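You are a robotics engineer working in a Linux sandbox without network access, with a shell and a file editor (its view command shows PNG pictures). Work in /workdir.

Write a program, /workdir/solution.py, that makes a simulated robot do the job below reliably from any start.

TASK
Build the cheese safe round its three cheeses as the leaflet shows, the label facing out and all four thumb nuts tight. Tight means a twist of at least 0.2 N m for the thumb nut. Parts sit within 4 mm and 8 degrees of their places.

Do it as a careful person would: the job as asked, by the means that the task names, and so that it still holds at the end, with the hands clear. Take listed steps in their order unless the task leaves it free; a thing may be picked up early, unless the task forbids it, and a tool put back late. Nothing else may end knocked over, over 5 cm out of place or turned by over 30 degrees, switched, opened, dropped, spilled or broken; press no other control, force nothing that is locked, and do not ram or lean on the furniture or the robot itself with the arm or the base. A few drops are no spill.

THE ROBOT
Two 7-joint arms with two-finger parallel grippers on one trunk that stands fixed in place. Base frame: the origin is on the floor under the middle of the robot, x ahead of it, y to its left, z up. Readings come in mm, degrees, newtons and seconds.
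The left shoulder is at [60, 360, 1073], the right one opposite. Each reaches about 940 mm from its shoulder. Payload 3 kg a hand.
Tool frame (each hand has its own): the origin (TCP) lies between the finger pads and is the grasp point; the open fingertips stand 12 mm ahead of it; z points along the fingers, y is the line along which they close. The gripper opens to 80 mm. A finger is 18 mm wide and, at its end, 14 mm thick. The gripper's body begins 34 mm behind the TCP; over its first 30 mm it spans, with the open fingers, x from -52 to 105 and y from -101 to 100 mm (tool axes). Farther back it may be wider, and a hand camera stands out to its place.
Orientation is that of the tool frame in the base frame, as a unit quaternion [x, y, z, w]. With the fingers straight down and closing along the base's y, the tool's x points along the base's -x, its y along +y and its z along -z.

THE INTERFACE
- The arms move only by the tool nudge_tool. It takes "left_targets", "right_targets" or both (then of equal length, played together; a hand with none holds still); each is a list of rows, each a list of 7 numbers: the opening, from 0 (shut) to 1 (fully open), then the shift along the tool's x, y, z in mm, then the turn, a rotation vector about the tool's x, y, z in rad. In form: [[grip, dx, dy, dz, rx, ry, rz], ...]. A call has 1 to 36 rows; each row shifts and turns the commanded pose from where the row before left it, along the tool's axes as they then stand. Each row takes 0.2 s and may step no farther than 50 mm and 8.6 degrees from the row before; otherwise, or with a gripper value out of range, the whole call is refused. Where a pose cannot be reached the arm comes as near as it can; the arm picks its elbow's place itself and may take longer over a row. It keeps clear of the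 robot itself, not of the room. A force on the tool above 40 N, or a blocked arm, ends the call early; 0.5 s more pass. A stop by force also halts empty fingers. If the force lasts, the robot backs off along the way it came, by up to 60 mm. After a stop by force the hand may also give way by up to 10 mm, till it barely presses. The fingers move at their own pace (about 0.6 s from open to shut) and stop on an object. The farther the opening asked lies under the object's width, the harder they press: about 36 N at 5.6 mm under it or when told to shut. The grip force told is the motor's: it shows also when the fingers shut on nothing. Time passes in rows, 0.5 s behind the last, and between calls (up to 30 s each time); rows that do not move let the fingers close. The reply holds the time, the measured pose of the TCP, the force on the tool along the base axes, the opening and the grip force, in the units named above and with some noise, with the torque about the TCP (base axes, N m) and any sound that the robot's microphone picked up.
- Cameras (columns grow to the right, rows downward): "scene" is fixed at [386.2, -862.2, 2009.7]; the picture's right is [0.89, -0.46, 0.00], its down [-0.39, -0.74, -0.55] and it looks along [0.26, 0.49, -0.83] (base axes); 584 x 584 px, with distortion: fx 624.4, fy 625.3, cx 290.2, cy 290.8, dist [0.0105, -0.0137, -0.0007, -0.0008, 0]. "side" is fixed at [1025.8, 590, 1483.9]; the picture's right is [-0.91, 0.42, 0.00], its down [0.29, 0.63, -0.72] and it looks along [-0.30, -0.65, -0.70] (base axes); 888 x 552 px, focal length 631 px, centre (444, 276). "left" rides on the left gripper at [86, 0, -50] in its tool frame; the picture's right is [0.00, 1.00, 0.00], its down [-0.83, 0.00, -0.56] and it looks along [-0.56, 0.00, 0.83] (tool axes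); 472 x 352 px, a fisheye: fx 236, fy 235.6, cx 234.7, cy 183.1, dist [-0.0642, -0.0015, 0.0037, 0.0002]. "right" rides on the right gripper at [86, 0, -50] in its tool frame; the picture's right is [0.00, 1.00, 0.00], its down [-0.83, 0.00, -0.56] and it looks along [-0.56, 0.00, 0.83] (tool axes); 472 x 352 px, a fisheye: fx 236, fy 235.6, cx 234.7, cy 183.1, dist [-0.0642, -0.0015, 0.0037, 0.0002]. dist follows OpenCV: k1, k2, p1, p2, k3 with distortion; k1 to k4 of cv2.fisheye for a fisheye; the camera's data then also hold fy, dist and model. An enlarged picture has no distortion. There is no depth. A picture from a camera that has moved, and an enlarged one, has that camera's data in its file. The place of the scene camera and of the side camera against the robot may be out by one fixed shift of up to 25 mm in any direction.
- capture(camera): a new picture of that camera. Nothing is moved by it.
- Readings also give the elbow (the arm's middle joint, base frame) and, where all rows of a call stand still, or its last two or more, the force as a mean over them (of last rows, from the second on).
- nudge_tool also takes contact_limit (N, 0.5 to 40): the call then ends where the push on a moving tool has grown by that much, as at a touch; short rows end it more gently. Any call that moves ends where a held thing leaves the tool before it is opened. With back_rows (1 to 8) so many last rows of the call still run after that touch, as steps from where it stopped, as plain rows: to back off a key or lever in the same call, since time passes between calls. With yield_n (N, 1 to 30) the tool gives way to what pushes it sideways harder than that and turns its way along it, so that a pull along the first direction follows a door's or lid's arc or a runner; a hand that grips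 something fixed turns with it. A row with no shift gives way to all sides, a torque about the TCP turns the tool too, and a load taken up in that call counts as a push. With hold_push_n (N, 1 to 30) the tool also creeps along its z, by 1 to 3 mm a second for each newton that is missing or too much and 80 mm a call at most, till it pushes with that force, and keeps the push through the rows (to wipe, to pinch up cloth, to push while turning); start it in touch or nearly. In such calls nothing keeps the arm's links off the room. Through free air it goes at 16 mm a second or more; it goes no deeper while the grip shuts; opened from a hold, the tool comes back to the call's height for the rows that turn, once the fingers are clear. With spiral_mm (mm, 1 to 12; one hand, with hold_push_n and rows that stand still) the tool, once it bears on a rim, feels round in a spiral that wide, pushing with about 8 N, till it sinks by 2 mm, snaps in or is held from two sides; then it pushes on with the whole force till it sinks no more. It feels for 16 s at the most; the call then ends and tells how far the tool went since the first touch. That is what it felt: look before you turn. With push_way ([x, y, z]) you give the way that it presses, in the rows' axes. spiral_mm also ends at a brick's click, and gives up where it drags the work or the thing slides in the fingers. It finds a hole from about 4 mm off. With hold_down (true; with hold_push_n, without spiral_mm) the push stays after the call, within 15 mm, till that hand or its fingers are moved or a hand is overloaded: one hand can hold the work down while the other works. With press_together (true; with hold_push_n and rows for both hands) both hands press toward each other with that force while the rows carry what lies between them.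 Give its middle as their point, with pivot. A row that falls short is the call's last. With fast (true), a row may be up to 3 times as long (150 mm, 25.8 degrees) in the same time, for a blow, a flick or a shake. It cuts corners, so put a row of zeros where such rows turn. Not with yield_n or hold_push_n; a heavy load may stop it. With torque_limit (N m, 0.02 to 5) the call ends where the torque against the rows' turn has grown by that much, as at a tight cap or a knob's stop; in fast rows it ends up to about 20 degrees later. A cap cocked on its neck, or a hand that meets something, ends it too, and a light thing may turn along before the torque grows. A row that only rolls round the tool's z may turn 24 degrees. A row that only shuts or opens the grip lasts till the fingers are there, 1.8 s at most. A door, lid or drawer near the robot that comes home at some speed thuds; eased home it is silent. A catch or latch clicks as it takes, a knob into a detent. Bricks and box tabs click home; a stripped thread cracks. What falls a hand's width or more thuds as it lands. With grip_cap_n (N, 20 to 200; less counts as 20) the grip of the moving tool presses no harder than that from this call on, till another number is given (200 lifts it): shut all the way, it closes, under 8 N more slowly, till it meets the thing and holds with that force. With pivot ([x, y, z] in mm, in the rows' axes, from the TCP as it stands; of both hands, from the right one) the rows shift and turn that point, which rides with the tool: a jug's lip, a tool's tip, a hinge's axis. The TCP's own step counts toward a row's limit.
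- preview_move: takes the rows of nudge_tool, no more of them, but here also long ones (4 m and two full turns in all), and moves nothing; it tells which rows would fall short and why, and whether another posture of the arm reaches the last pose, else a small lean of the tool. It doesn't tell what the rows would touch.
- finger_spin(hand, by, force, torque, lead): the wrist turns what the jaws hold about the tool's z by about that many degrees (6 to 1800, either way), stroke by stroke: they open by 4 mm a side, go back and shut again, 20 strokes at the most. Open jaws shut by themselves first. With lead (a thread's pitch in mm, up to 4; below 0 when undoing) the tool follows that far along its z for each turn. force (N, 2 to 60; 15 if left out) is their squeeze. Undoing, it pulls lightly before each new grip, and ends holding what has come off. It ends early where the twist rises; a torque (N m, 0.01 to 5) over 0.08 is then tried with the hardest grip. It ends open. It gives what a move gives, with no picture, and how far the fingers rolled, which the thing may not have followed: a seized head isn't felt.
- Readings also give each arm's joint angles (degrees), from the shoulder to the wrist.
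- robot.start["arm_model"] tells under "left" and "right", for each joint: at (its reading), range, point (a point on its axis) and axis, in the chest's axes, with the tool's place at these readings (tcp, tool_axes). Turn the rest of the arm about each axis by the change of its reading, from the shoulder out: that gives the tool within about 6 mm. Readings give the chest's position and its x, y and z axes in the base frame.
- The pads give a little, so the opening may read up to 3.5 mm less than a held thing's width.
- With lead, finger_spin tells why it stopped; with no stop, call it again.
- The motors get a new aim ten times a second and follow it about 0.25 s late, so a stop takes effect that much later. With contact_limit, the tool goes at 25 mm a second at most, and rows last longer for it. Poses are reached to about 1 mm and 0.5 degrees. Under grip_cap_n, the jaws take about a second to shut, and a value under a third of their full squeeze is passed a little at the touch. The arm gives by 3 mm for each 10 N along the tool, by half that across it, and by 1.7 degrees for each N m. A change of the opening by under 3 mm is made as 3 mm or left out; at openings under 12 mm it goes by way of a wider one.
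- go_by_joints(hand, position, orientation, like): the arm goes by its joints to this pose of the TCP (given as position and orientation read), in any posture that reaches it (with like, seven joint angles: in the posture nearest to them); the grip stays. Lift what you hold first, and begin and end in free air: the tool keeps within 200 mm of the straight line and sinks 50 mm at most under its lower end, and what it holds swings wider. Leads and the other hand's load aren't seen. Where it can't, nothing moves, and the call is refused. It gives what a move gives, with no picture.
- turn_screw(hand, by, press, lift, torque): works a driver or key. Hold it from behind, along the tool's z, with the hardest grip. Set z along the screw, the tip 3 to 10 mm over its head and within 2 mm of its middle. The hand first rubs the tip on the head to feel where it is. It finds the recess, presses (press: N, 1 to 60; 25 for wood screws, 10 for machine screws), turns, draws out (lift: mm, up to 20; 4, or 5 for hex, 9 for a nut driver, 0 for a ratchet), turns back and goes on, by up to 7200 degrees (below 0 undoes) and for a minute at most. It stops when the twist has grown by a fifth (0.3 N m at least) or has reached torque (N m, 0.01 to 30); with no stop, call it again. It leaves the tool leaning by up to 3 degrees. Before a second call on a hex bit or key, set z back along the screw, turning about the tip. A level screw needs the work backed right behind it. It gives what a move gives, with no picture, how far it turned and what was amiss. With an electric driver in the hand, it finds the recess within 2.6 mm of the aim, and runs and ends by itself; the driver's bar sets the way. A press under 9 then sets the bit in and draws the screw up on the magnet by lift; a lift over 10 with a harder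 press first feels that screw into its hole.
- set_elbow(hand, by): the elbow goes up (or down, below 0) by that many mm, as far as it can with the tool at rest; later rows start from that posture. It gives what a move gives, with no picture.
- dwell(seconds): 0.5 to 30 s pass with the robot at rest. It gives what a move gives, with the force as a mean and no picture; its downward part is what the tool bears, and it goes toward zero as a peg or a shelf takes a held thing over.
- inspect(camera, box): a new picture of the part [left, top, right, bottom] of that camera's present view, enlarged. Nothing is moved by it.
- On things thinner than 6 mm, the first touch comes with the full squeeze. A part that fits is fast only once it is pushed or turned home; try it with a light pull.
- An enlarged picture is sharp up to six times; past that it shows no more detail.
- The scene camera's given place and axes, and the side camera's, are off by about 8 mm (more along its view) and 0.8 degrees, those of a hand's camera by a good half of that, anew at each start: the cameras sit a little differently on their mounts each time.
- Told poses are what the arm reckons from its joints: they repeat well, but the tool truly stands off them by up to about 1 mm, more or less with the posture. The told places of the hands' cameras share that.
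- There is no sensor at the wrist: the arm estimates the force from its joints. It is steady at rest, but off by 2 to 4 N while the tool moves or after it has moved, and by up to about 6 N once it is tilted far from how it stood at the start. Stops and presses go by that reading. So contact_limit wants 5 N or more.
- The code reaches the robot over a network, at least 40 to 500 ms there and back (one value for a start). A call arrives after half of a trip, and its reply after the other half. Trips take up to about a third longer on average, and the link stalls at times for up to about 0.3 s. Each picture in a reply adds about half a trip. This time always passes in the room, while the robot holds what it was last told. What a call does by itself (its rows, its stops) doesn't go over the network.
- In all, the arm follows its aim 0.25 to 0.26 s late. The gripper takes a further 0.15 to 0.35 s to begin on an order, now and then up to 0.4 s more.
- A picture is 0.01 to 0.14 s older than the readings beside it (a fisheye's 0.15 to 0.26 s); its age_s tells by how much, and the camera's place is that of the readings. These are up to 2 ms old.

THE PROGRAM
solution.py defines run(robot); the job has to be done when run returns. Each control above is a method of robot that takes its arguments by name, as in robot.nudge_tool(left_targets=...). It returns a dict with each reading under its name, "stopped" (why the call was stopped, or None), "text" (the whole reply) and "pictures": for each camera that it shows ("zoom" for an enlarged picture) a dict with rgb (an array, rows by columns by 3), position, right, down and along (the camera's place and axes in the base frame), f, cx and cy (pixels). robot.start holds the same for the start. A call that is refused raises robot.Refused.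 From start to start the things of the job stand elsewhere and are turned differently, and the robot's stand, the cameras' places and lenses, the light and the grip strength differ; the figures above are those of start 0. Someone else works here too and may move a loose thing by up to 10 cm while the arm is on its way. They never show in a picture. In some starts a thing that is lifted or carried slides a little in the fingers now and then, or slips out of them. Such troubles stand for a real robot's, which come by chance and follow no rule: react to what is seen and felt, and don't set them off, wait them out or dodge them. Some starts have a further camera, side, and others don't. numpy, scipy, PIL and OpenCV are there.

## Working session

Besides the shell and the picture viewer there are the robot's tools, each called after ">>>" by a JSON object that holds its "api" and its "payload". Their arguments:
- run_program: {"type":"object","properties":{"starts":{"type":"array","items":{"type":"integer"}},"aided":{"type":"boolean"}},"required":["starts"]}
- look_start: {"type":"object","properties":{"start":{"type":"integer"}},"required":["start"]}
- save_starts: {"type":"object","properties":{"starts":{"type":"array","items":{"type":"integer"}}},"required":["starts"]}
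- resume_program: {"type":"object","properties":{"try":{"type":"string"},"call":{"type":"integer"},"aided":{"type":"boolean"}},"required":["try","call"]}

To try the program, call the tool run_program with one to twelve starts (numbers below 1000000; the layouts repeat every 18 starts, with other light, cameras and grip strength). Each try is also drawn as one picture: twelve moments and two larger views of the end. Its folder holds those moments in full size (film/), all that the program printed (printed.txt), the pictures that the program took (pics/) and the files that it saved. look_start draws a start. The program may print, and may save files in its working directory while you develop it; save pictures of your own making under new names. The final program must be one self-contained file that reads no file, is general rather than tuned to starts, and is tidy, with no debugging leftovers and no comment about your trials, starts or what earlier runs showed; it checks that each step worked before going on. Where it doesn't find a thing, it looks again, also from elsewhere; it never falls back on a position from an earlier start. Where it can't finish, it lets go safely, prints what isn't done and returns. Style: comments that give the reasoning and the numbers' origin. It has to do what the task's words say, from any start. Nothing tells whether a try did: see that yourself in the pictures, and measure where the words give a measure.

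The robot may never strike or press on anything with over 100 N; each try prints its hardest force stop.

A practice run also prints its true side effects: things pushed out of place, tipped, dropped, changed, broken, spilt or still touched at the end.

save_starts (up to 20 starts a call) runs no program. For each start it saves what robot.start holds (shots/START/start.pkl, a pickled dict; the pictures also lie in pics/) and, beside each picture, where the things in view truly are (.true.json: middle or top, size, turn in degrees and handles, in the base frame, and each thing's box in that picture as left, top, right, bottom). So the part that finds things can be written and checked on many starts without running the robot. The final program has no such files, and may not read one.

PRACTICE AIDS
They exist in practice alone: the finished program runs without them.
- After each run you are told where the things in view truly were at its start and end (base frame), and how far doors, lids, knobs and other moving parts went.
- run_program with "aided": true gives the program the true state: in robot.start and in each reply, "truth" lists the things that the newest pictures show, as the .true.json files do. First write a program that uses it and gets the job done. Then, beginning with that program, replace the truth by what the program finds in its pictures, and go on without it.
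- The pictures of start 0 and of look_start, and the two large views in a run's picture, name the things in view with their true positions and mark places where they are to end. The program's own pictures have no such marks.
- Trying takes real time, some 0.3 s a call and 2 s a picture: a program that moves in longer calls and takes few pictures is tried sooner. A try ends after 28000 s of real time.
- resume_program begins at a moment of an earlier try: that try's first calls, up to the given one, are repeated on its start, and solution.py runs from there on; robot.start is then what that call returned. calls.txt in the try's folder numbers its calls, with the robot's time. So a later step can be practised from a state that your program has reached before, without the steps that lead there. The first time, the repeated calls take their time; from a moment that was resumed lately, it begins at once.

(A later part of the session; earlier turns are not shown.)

```bash
cd /workdir; dev/lg 017_start34 13 14 170 | grep -v "play l2 " | sed -n '15,60p' | cut -c1-150; echo; dev/lg 017_start35 12 13 170 | grep -v "play l2 " | sed -n '1,40p' | cut -c1-150
```

```text
[272 586] fit short panel sup 0.45 d [24.91 -1.18 -8.01 -0.48 -0.51 0.29] at [780.74 -75.86 741.4 90.52 0.58]
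[273 590] play r1 [ 783.2 -102.4 891.1 270.34 -2.19 0.57] w19.4 g0.1 F[ -1.3 -13.1 17. ] 
[273 590] PRINT Starting the step again: the right arm ended 12 mm and 2 degrees off its aim.
[275 593] STOP
[275 593] play l3 [780.4 -41.7 862.9 90.72 -35.56 0.4 ] w5.7 g27.5 F[-1.1 0.7 2.1] CL12 
[276 594] play l4 [780.5 -40.3 872.8 90.63 -35.59 0.37] w5.7 g28.3 F[ 0.4 4.2 -8.4] CL12 
[277 598] play r13 [ 633.3 -549.7 1012.1 180.11 -0. -2.06] w19.4 g0.1 F[ 0.4 0.1 -0.1] 
[277 598] PRINT Starting the step again: the right arm ended 13 mm and 2 degrees off its aim.
[279 601] play r2 [ 630.3 -541.2 1019. 180.11 -0.12 -0.69] w19.4 g0.0 F[-0.3 0.1 -1.8] 
[283 610] play r11 [ 754.8 -144.2 941.5 205.29 -0.25 -0.06] w19.4 g0.0 F[ 0.3 -0.1 -1.8] 
[285 616] play r10 [781.1 -81.8 912. 270.16 -0.41 0.08] w19.4 g0.1 F[ 0.6 -4.1 2.2] 
[286 616] fit short panel sup 0.64 d [27.76 -0.94 -0.6 -0.03 -0.66 -0.19] at [781.25 -32.6 749.9 89.98 0.63]
[287 618] play r1 [781.2 -81.9 912.1 270. -0.57 0.08] w19.4 g0.1 F[ 0.7 -3.8 1.8] 
[287 618] PRINT Starting the step again: right hand out of reach, approached as far as the arm can.
[289 622] play r13 [ 630. -537.8 1023.4 180.12 -0.23 0.8 ] w19.4 g0.0 F[ 0.6 0. -1.4] 
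[293 632] play r11 [ 755. -126.1 940.4 204.96 -0.22 0.05] w19.4 g0.1 F[-0.1 -1.6 -1.7] 
[295 636] play r10 [775.1 -82.9 920.7 251.86 -0.73 -0.03] w19.4 g0.0 F[ 3.2 -7.9 3.2] 
[295 636] PRINT Starting the step again: right hand out of reach, approached as far as the arm can.
[297 641] play r12 [ 629.2 -536.4 1022.8 180.23 0. 0.57] w19.4 g0.0 F[ 0.1 -1.3 -1.6] 
[301 650] play r11 [ 755.7 -124.8 940.9 204.96 0.01 -0.47] w19.4 g0.1 F[ 0.4 0.4 -0.7] 
[303 655] play r10 [776.7 -82.6 920.4 251.61 -0.89 -0.06] w19.4 g0.2 F[ 2.3 -5.6 2. ] 
[303 655] PRINT Starting the step again: right hand out of reach, approached as far as the arm can.
[305 660] play r12 [ 630.2 -536.2 1025.2 180.23 0.35 0.69] w19.4 g0.1 F[ 0.6 -0.3 -1.6] 
[305 660] PRINT Starting the step again: the right arm ended 6 mm and 1 degrees off its aim.
[307 662] play r2 [ 629.4 -538.8 1020.9 180.34 -0.23 0.46] w19.4 g0.2 F[-0.5 0.2 -0.7] 
[311 671] play r11 [ 754.3 -125.8 940.3 204.96 -0.34 0.07] w19.4 g0.1 F[-0.1 -1.1 -1.1] 
[313 676] play r10 [774.9 -82.6 919.6 252.02 -0.68 -0.35] w19.4 g0.0 F[ 1. -8.6 3.6] 
[313 676] PRINT Starting the step again: right hand out of reach, approached as far as the arm can.
[315 681] play r12 [ 627.6 -535.4 1022.3 180.23 -0.11 0.57] w19.4 g0.0 F[-1.2 0.3 0. ] 
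[319 690] play r11 [ 754.8 -124.4 940. 204.49 0.06 -0.25] w19.4 g0.1 F[ 1. -0.9 -0.7] 
[321 694] play r10 [775.1 -81.9 920.5 251.45 -0.75 -0.45] w19.4 g0.1 F[-0.1 -7.2 2.1] 
[321 694] PRINT Starting the step again: right hand out of reach, approached as far as the arm can.
[323 699] play r12 [ 629.3 -536.1 1022.7 180.23 -0.34 0.34] w19.4 g0.0 F[ 0.4 0.7 -1.5] 
[327 708] play r11 [ 754.7 -124.5 941. 204.71 0.37 -0.43] w19.4 g0.1 F[-0.1 -1.7 -0.1] 
[329 713] play r10 [775.3 -80.3 920.8 251.76 -0.7 -0.77] w19.4 g0.2 F[ 2.2 -6.6 3.3] 
[329 713] PRINT Starting the step again: right hand out of reach, approached as far as the arm can.
[329 713] EXC Traceback (most recent call last):
[329 713] PRINT 
[332 722] play l30 [844.3 218.5 909.4 157.06 -35.9 -0.03] w5.7 g28.7 F[ 0.2 -0.1 -1. ] 
[333 728] STOP
[333 728] play l25 [845.1 220.2 870.9 157.31 -35.92 0.28] w5.7 g28.1 F[ 0. -0.9 0.8] CL7 
[334 729] play l1 [844.1 220.6 870.9 157.31 -35.92 0.28] w18.6 g0.1 F[ 0.6 -1.2 0.8] 
[335 731] play l3 [820. 231.1 907.3 157.17 -36.18 0.31] w18.6 g0.1 F[-0.2 -0.6 -1. ] 
[337 734] play l9 [ 639.5 470. 1019.4 179.89 -0.23 -0.11] w18.6 g0.0 F[-0.2 -0.8 -2.4] 
[338 738] play r12 [ 628. -537.4 1023.4 180.23 -0.23 0.69] w19.4 g0.1 F[ 0.2 -0.8 -1.2] 

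[176 330] ===== 12 long panel
[180 340] play l8 [762.4 356.4 892.9 159.42 -45.19 -0.59] w19.0 g0.0 F[-1.6 2. -0.3] r12 [ 630.7 -540.3 1019.9 180.23 -0. -0.23] w39.0 g0.0 F[-0.2 1.3
[181 340] fit long panel sup 0.92 d [-4.55 1.76 0.04 -0.03 -0.04 -1.35] at [865.7 314.48 748.17 157.99 0.04]
[182 341] play l1 [775.3 351.2 884. 158.04 -44.66 -0.04] w19.0 g0.0 F[-1.5 1.9 -0.8] 
[183 343] play l8 [795.8 342.9 861.4 158.03 -44.76 -0.07] w19.0 g0.0 F[-0.6 2.3 0. ] CL7 
[184 345] play l1 [795.7 342.8 861.6 158.19 -45.04 0.07] w6.4 g41.1 F[-0.8 1.8 -0.1] 
[185 347] play l8 [795.5 342.8 893.2 158.25 -45.06 0.21] w6.4 g40.6 F[ 0. 2.3 -1.7] CL10 
[186 347] INJECT long panel left 22 39
[187 353] play l25 [655.2 143.7 871.8 112.58 -44.93 0.16] w22.4 g0.1 F[-2. 0.1 0.5] 
[188 354] play l1 [655.3 144. 871.8 112.55 -45.02 0.07] w5.5 g41.2 F[-1.8 1.3 0.6] 
[188 354] PRINT Starting the step again: the held thing left the tool (injected).
[191 360] play l15 [780.5 -63.9 869.4 90.32 -44.97 0.57] w5.9 g41.4 F[-2.5 2.5 12. ] 
[191 360] PRINT Starting the step again: the left arm ended 6 mm and 0 degrees off its aim.
[194 362] PRINT Starting the step again: the left arm ended 6 mm and 0 degrees off its aim.
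[197 365] PRINT Starting the step again: the left arm ended 6 mm and 0 degrees off its aim.
[200 367] PRINT Starting the step again: the left arm ended 6 mm and 0 degrees off its aim.
[203 370] PRINT Starting the step again: the left arm ended 6 mm and 0 degrees off its aim.
[206 372] PRINT Starting the step again: the left arm ended 6 mm and 0 degrees off its aim.
[209 375] PRINT Starting the step again: the left arm ended 6 mm and 0 degrees off its aim.
[212 377] PRINT Starting the step again: the left arm ended 6 mm and 0 degrees off its aim.
[215 380] PRINT Starting the step again: the left arm ended 6 mm and 0 degrees off its aim.
[215 380] EXC Traceback (most recent call last):
[215 380] PRINT 
[219 391] play l39 [791. 343.9 896.2 159.42 -45.21 0.05] w5.5 g40.8 F[-2.4 1.6 -2.3] 
[220 394] STOP
[220 394] play l24 [791.2 343.8 877.4 159.41 -45.31 0.02] w5.5 g41.1 F[-1.8 2.3 -1.1] CL7 
[221 395] play l1 [791.2 343.7 877.4 159.41 -45.31 0.02] w18.5 g0.0 F[-1.7 2.6 -1.1] 
[224 399] play l8 [ 640. 470.2 1021.5 179.77 0.34 -0.11] w18.5 g0.0 F[-0.8 -0.1 -0.1] 
[225 400] play r2 [ 630.6 -540.1 1019.7 179.77 0. -0.11] w39.0 g0.1 F[ 0.8 0.6 -1.3] 
```

```bash
cd /workdir; wc -l dev/*.py
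```

```text
   188 dev/arms.py
   398 dev/bench.py
    16 dev/build.py
   815 dev/builder.py
    51 dev/devtools.py
    30 dev/e1.py
    42 dev/e2.py
    15 dev/e3.py
    28 dev/e4.py
    20 dev/e5.py
     9 dev/ed.py
    27 dev/f1.py
    14 dev/f2.py
   124 dev/fake.py
   261 dev/finder.py
    89 dev/geo.py
    22 dev/ik.py
    56 dev/lib0.py
     9 dev/load.py
     9 dev/m1.py
    23 dev/m2.py
    33 dev/m3.py
    17 dev/m4.py
    17 dev/m5.py
    65 dev/meas.py
    13 dev/mont.py
     7 dev/pics.py
    23 dev/rec.py
   149 dev/routes.py
    24 dev/rs.py
   275 dev/shapes.py
     6 dev/t1.py
    12 dev/t2.py
     6 dev/t3.py
    18 dev/t4.py
    19 dev/t5.py
    17 dev/t6.py
    12 dev/t7.py
    26 dev/v1.py
    31 dev/v2.py
    39 dev/v3.py
    25 dev/v4.py
    13 dev/v5.py
   400 dev/vision.py
   103 dev/wrapdev.py
     6 dev/x1.py
    52 dev/x2.py
    17 dev/x3.py
   139 dev/x4.py
   139 dev/x4t.py
    29 dev/x5.py
    30 dev/x5g.py
  4008 total
```

```bash
cd /workdir; cat dev/geo.py dev/shapes.py
```

```text
from contextlib import suppress
from functools import cache, partial
from itertools import islice, product

import cv2
import numpy as np
from scipy.ndimage import gaussian_filter1d
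from scipy.sparse import coo_matrix
from scipy.sparse.csgraph import dijkstra
from scipy.spatial.transform import Rotation

# ----------------------------------------------------------------------------
# Poses: 4 x 4 matrices in the base frame, mm
# ----------------------------------------------------------------------------

UP = np.array([0.0, 0.0, 1.0])


def frame(position=(0, 0, 0), axes=np.eye(3)):
    pose = np.eye(4)
    pose[:3, :3], pose[:3, 3] = axes, position
    return pose


def turn(axis, degrees):
    return frame(axes=Rotation.from_euler(axis, degrees, degrees=True).as_matrix())


def shift(x=0.0, y=0.0, z=0.0):
    return frame((x, y, z))


def placed(x, y, z, yaw):
    return shift(x, y, z) @ turn("z", yaw)


def from_step(step):
    """The pose of a small step: three shifts, then a rotation vector."""
    return frame(step[:3], Rotation.from_rotvec(step[3:]).as_matrix())


def to_step(pose):
    return np.r_[pose[:3, 3], Rotation.from_matrix(pose[:3, :3]).as_rotvec()]


def inverse(pose):
    return frame(-pose[:3, :3].T @ pose[:3, 3], pose[:3, :3].T)


def apply(pose, points):
    return np.asarray(points, float) @ pose[:3, :3].T + pose[:3, 3]


def wrap(degrees):
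    return (degrees + 180.0) % 360.0 - 180.0


def yaw_of(pose):
    return float(np.degrees(np.arctan2(pose[1, 0], pose[0, 0])))


def tilt_of(pose):
    return float(np.degrees(np.arccos(np.clip(pose[2, 2], -1, 1))))


def raised(pose, height):
    return shift(z=height) @ pose


def gap(a, b):
    """Distance (mm) and angle (degrees) between two poses."""
    step = to_step(inverse(a) @ b)
    return float(np.linalg.norm(step[:3])), float(np.degrees(np.linalg.norm(step[3:])))


def between(a, b, share):
    return a @ from_step(share * to_step(inverse(a) @ b))


def corners(low, high):
    return np.array([[x, y, z] for x in (low[0], high[0]) for y in (low[1], high[1])
                     for z in (low[2], high[2])], float)


def nearest_box(points, boxes, most):
    """The least distance from the points to the boxes, below 0 if one lies inside, `most` at most."""
    points = points[((points > boxes[:, 0].min(0) - most) & (points < boxes[:, 1].max(0) + most)).all(1)]
    outside = np.maximum(boxes[:, 0] - points[:, None], points[:, None] - boxes[:, 1])
    return (np.linalg.norm(np.maximum(outside, 0), axis=2) + np.minimum(outside.max(2), 0)).min(initial=most)


# ----------------------------------------------------------------------------
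# The parts. Sizes are measured from enlarged pictures; each part's origin is
# the middle of its underside.
# ----------------------------------------------------------------------------

TABLE = 740.0                       # height of the table top
TABLE_AREA = ((550, -750), (990, 550))   # its usable part; the leaflet stands behind
TABLE_BLOCK = np.array([[(545, -755, 0), (1250, 555, TABLE)]])   # what the hands keep out of
FLOOR, DECK, ROD_TOP = 14.0, 20.0, 166.0  # base: recess and sockets, top face, rod tips
RODS = [(95, 70), (-95, 70), (95, -70), (-95, -70)]
POST_HEIGHT, PANEL_HEIGHT, SLAT_TOP = 130.0, 123.0, 10.8
GROOVE = 7.0                        # from a post's middle to the floor of a groove
RAIL = 109.0                        # a panel's top rail begins at this height
EAVES = FLOOR + POST_HEIGHT         # the roof lies on the posts
ROOF = 10.0                         # its thickness
SLATE_TOP, STAND_FLOOR = 8.0, 8.0   # what the cheeses and the panels stand on at first


def outline(points, z):
    return [((*a, z), (*b, z)) for a, b in zip(points, points[1:] + points[:1])]


def rectangle(half_x, half_y, z, at=(0, 0)):
    return outline([(at[0] + sx * half_x, at[1] + sy * half_y)
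                    for sx, sy in ((-1, -1), (1, -1), (1, 1), (-1, 1))], z)


def circle(radius, z, at=(0, 0)):
    angles = np.arange(16) * np.pi / 8
    return outline([(at[0] + radius * np.cos(a), at[1] + radius * np.sin(a)) for a in angles], z)


def block(half_x, half_y, low, high, at=(0, 0)):
    return (at[0] - half_x, at[1] - half_y, low), (at[0] + half_x, at[1] + half_y, high)


def uprights(points, low, high):
    return [((*p, low), (*p, high)) for p in points]


def block_edges(half_x, half_y, low, high, at=(0, 0)):
    foot = rectangle(half_x, half_y, low, at)
    return foot + rectangle(half_x, half_y, high, at) + uprights([a[:2] for a, _ in foot], low, high)


def along_edges(edges, spacing):
    """Points on the edges, with the edges' directions there."""
    points, directions = [np.zeros((0, 3))], [np.zeros((0, 3))]
    for a, b in np.array(edges, float):
        length = np.linalg.norm(b - a)
        count = max(1, round(length / spacing))
        points.append(a + np.outer((np.arange(count) + 0.5) / count, b - a))
        directions.append(np.tile((b - a) / length, (count, 1)))
    return np.vstack(points), np.vstack(directions)


def lattice(low, high, spacing):
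    ticks = [np.linspace(a, b, int(np.ceil((b - a) / spacing)) + 1) for a, b in zip(low, high)]
    return np.stack(np.meshgrid(*ticks, indexing="ij"), -1).reshape(-1, len(ticks))


def skin_of(boxes, rounds=(), spacing=7.0):
    """Points on the faces of boxes and turned bodies; they stand for them in clearance checks."""
    points = []
    for low, high in boxes:
        inner = lattice(low, high, spacing)
        points.append(inner[(np.isclose(inner, low) | np.isclose(inner, high)).any(1)])
    for x, y, profile in rounds:
        line = np.array([(0, profile[0][1]), *profile, (0, profile[-1][1])])
        for a, b in zip(line, line[1:]):
            points += [[(x + r * np.cos(angle), y + r * np.sin(angle), z) for angle in np.arange(0, 6.28, 6.28 / int(r + 2))]
                       for r, z in np.linspace(a, b, int(np.linalg.norm(b - a) / spacing) + 2)[1:]]
    return np.vstack(points)


class Shape:
    """Boxes hide things and are in the way, edges are what a picture shows.
    Rounds are turned bodies (x, y, [(radius, z), ...]), seen by their outline.
    `face_edges` lie on a thin part's faces and run together when it is seen edge-on.
    `top` is the height of the face seen from above, `bore` the radius kept
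    clear of its dark middle, `period` the turn after which it looks the same."""

    def __init__(self, boxes=(), edges=(), rounds=(), face_edges=(), spacing=5.0,
                 top=None, colour=None, bore=0.0, period=180):
        self.boxes = np.array(boxes, float).reshape(-1, 2, 3)
        self.points, self.directions = along_edges(edges, spacing)
        self.on_faces = along_edges(face_edges, spacing)
        self.spacing, self.top, self.colour, self.bore, self.period = spacing, top, colour, bore, period
        angles = np.arange(40) * np.pi / 20
        self.rounds = [np.array([(x + r * np.cos(a), y + r * np.sin(a), z)
                                 for r, z in profile for a in angles]) for x, y, profile in rounds]
        around = [(body.min(0), body.max(0)) for body in self.rounds]
        self.bulk = np.array(list(self.boxes) + around)
        self.low, self.high = self.bulk[:, 0].min(0), self.bulk[:, 1].max(0)
        self.skin = skin_of(self.boxes, rounds)
        # Points 3 mm inside: two thin parts in one plane would hardly reach into each other's skin.
        cores = [(np.minimum(low + 3, high - 3), high - 3) for low, high in self.boxes]
        self.core = np.vstack([skin_of([box]) for box in cores] + [self.bulk.mean(1)])
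        self.hull = np.vstack([corners(*box) for box in self.boxes] + self.rounds)
        self.middle = UP * self.high[2] / 2
        self.is_round = not len(self.boxes)

    def resting(self, attitude):
        """Turned like this, with its middle over the origin and its lowest point on the plane."""
        x, y, _ = apply(attitude, self.middle)
        return shift(-x, -y, -apply(attitude, self.hull)[:, 2].min()) @ attitude

    def seen_from(self, eye):
        """Edge points and directions for an eye at this place of the shape's frame."""
        points, directions = [self.points], [self.directions]
        if abs(eye[1]) > 25:
            points.append(self.on_faces[0])
            directions.append(self.on_faces[1])
        for body in self.rounds:
            rays = body - eye
            ahead = rays.mean(0) / np.linalg.norm(rays.mean(0))
            across = np.linalg.svd(ahead[None])[2][1:]
            flat = rays @ across.T / np.maximum(rays @ ahead, 1.0)[:, None]
            rim = body[cv2.convexHull((1000 * flat).astype(np.float32), returnPoints=False)[:, 0]]
            more = along_edges(list(zip(rim, np.roll(rim, -1, 0))), self.spacing)
            points.append(more[0])
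            directions.append(more[1])
        return np.vstack(points), np.vstack(directions)


class RodEnd(Shape):
    """Only the two flanks count: the rings of a rod's tip and of its hole are too easily mixed up."""

    def seen_from(self, eye):
        points, directions = super().seen_from(eye)
        flanks = np.abs(directions[:, 2]) > 0.9
        return points[flanks], directions[flanks]


class FlatPanel(Shape):
    """A panel that lies shows little but its outline and that of the gauze. Where the eye sees a side
    of the frame, that is this side's lower edge, or the gauze in the middle plane; else the upper edge."""

    def __init__(self, standing):
        half = standing.high[0]
        outer = [(-half, 0, 0), (half, 0, 0), (half, 0, PANEL_HEIGHT), (-half, 0, PANEL_HEIGHT)]
        inner = [(20 - half, 0, 14), (20 - half, 0, RAIL), (half - 20, 0, RAIL), (half - 20, 0, 14)]
        edges = [(ring[i - 1], ring[i]) for ring in (outer, inner) for i in range(4)]
        super().__init__(standing.boxes, edges, spacing=4.0, colour=standing.colour)
        self.lowest = np.where(np.arange(len(self.points)) < len(along_edges(edges[:4], 4.0)[0]), -3, 0)

    def seen_from(self, eye):
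        side_shows = (np.cross((0, 1, 0), self.directions) * (eye - self.points)).sum(1) > 0
        return self.points + np.outer(np.where(side_shows, self.lowest, 3), (0, np.sign(eye[1]), 0)), self.directions


def base_shape():
    """A board's foot is lost in its shadow, so only the top's edges count."""
    edges = rectangle(118, 93, DECK) + rectangle(87.25, 46.35, DECK)
    for rod in RODS:
        edges += rectangle(13.9, 13.9, DECK, rod)
    rods = [(*rod, [(2.7, FLOOR), (2.8, ROD_TOP - 1), (2, ROD_TOP)]) for rod in RODS]
    return Shape([block(118, 93, 0, DECK)], edges, rods, top=DECK, colour="wood")


def rack_shape():
    boxes = [block(78, 45, 0, SLAT_TOP)]
    edges = [((-76, y, SLAT_TOP), (76, y, SLAT_TOP))
             for slat in range(6) for y in (15.4 * slat - 45, 15.4 * slat - 32)]
    for end in (-82, 82):
        boxes.append(block(4, 45, 0, 28, (end, 0)))
        edges += block_edges(3.85, 44.85, 0, 27.7, (end, 0))    # the bars' edges are eased
    return Shape(boxes, edges, top=SLAT_TOP, colour="pale wood")


def post_section(half=13, groove=4):
    """The grooves, 8 wide and 6 deep, lie in the +x and +y faces."""
    return [(-half, -half), (half, -half), (half, -groove), (GROOVE, -groove), (GROOVE, groove), (half, groove),
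            (half, half), (groove, half), (groove, GROOVE), (-groove, GROOVE), (-groove, half), (-half, half)]


def post_top_shape():
    """Only the top face, with its eased edges: among the walls the rest of a post misleads more than it tells."""
    return Shape([block(13, 13, -1, 0)], outline(post_section(12.85, 4.1), 0) + circle(4.1, 0), spacing=1.2)


def post_shape():
    section = post_section()
    edges = outline(section, POST_HEIGHT) + circle(4.05, POST_HEIGHT) + outline(section, 0)
    edges += uprights([p for p in section if 13 in np.abs(p)], 0, POST_HEIGHT)
    pieces = [(-13, -13, 7, 7), (7, -13, 13, -4), (-13, 7, -4, 13), (4, 4, 13, 13)]
    boxes = [((a, b, 0), (c, d, POST_HEIGHT)) for a, b, c, d in pieces]
    return Shape(boxes, edges, spacing=2.5, top=POST_HEIGHT, colour="wood", bore=6.0, period=360)


def panel_shape(half, colour):
    """A frame 6 thick with rails of 14 and stiles of 20; the gauze hides nothing."""
    boxes = [block(half, 3, 0, 14), block(half, 3, RAIL, PANEL_HEIGHT),
             block(10, 3, 14, RAIL, (10 - half, 0)), block(10, 3, 14, RAIL, (half - 10, 0))]
    # Seen edge-on, only the corners and the top rail's joint tell how high it is: more points there.
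    marks = [((x, y - 0.25, z), (x, y + 0.25, z))
             for x in (-half, half) for z in (0, RAIL, PANEL_HEIGHT) for y in np.linspace(-1.8, 1.8, 7)]
    edges = block_edges(half, 3.2, 0, PANEL_HEIGHT)     # the bright wood bleeds over its edges by 0.2 mm
    return Shape(boxes, edges + marks, face_edges=block_edges(half - 20, 3, 14, RAIL),
                 spacing=4.0, top=PANEL_HEIGHT, colour=colour)


def roof_shape():
    edges = rectangle(118, 93, ROOF)
    for rod in RODS:
        edges += circle(4.0, ROOF, rod)
    return Shape([block(118, 93, 0, ROOF), block(45, 8, ROOF, 34)], edges, top=ROOF, colour="wood")


def turned_shape(profile, top, colour):
    return Shape(rounds=[(0, 0, profile)], spacing=2.0, top=top, colour=colour, period=1)


SHAPES = {
    "base": base_shape(),
    "rack": rack_shape(),
    "post": post_shape(),
    "post top": post_top_shape(),
    "roof": roof_shape(),
    "long panel": panel_shape(87, "cream"),
    "short panel": panel_shape(62, "cream"),
    "labelled panel": panel_shape(87, "blue"),
    "nut": turned_shape([(11.7, 0), (12.3, 0.6), (12.3, 12.8), (10.4, 15.2), (6, 17.3), (1, 18)], 13.0, "brass"),
    "goat cheese": turned_shape([(18.5, 0), (21.3, 3), (22.4, 10), (22.4, 18), (21, 27), (18, 30.5)], 20.0, "white"),
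    "washed cheese": turned_shape([(19, 0), (21.3, 3), (22, 10), (22, 24), (21, 33), (18, 36)], 22.0, "orange"),
    "ashed cheese": turned_shape([(20, 0), (22, 3), (21.5, 8), (13.5, 44), (10, 47.5)], 22.0, "grey"),
    "slate": Shape([block(115, 35, 0, SLATE_TOP)], rectangle(115, 35, SLATE_TOP), top=SLATE_TOP, colour="dark"),
    "stand": Shape([block(53, 34, 0, 32)]),     # the piece of the stand under one panel
    "rod end": RodEnd(rounds=[(0, 0, [(2.95, -9), (2.95, -2)])], spacing=0.5),
}
PANELS = ("labelled panel", "long panel", "short panel")
# How the tall parts look once they have toppled. A post's grooves may lie on any side, so they are left out.
TOPPLED = {kind: FlatPanel(SHAPES[kind]) for kind in PANELS}
TOPPLED["post"] = Shape([block(13, 13, 0, POST_HEIGHT)], block_edges(13, 13, 0, POST_HEIGHT), spacing=2.5, colour="wood")


class Part:
    """A thing with its pose: in the base frame, or in the tool frame of the hand that holds it."""

    def __init__(self, kind, pose, hand=None, shape=None):
        self.kind, self.pose, self.hand = kind, pose, hand
        self.shape = shape or SHAPES[kind]
        self.home = None        # where it last stood on the table, once it has been taken
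        self.seat = None        # its pose on the base, once it is built in

    @property
    def place(self):
        return self.pose[:3, 3]

    @property
    def middle(self):
        return apply(self.pose, self.shape.middle)

    @property
    def has_fallen(self):
        return tilt_of(self.pose) > 45


def hand_boxes(opening):
    """The gripper in its tool frame: fingertips, fingers, body, wrist, a box
    on its back, and the camera on its stalk."""
    boxes = [block(24, 102, -48, -34), block(35, 104, -160, -48), block(46, 46, -250, -95),
             ((-52, -17, -100), (-24, 17, -40)), ((24, -6, -105), (85, 6, -56)), ((74, -13, -80), (110, 13, -39))]
    for side in (-1, 1):
        boxes.append(block(9, 7, -6, 12, (0, side * (opening / 2 + 7))))
        boxes.append(block(10.5, 10, -20, -6, (0, side * (opening / 2 + 11))))
        boxes.append(block(10.5, 13, -34, -20, (0, side * (opening / 2 + 14))))
    return np.array(boxes, float)


@cache
def hand_skin(opening):
    return skin_of(hand_boxes(opening), spacing=10.0)
```

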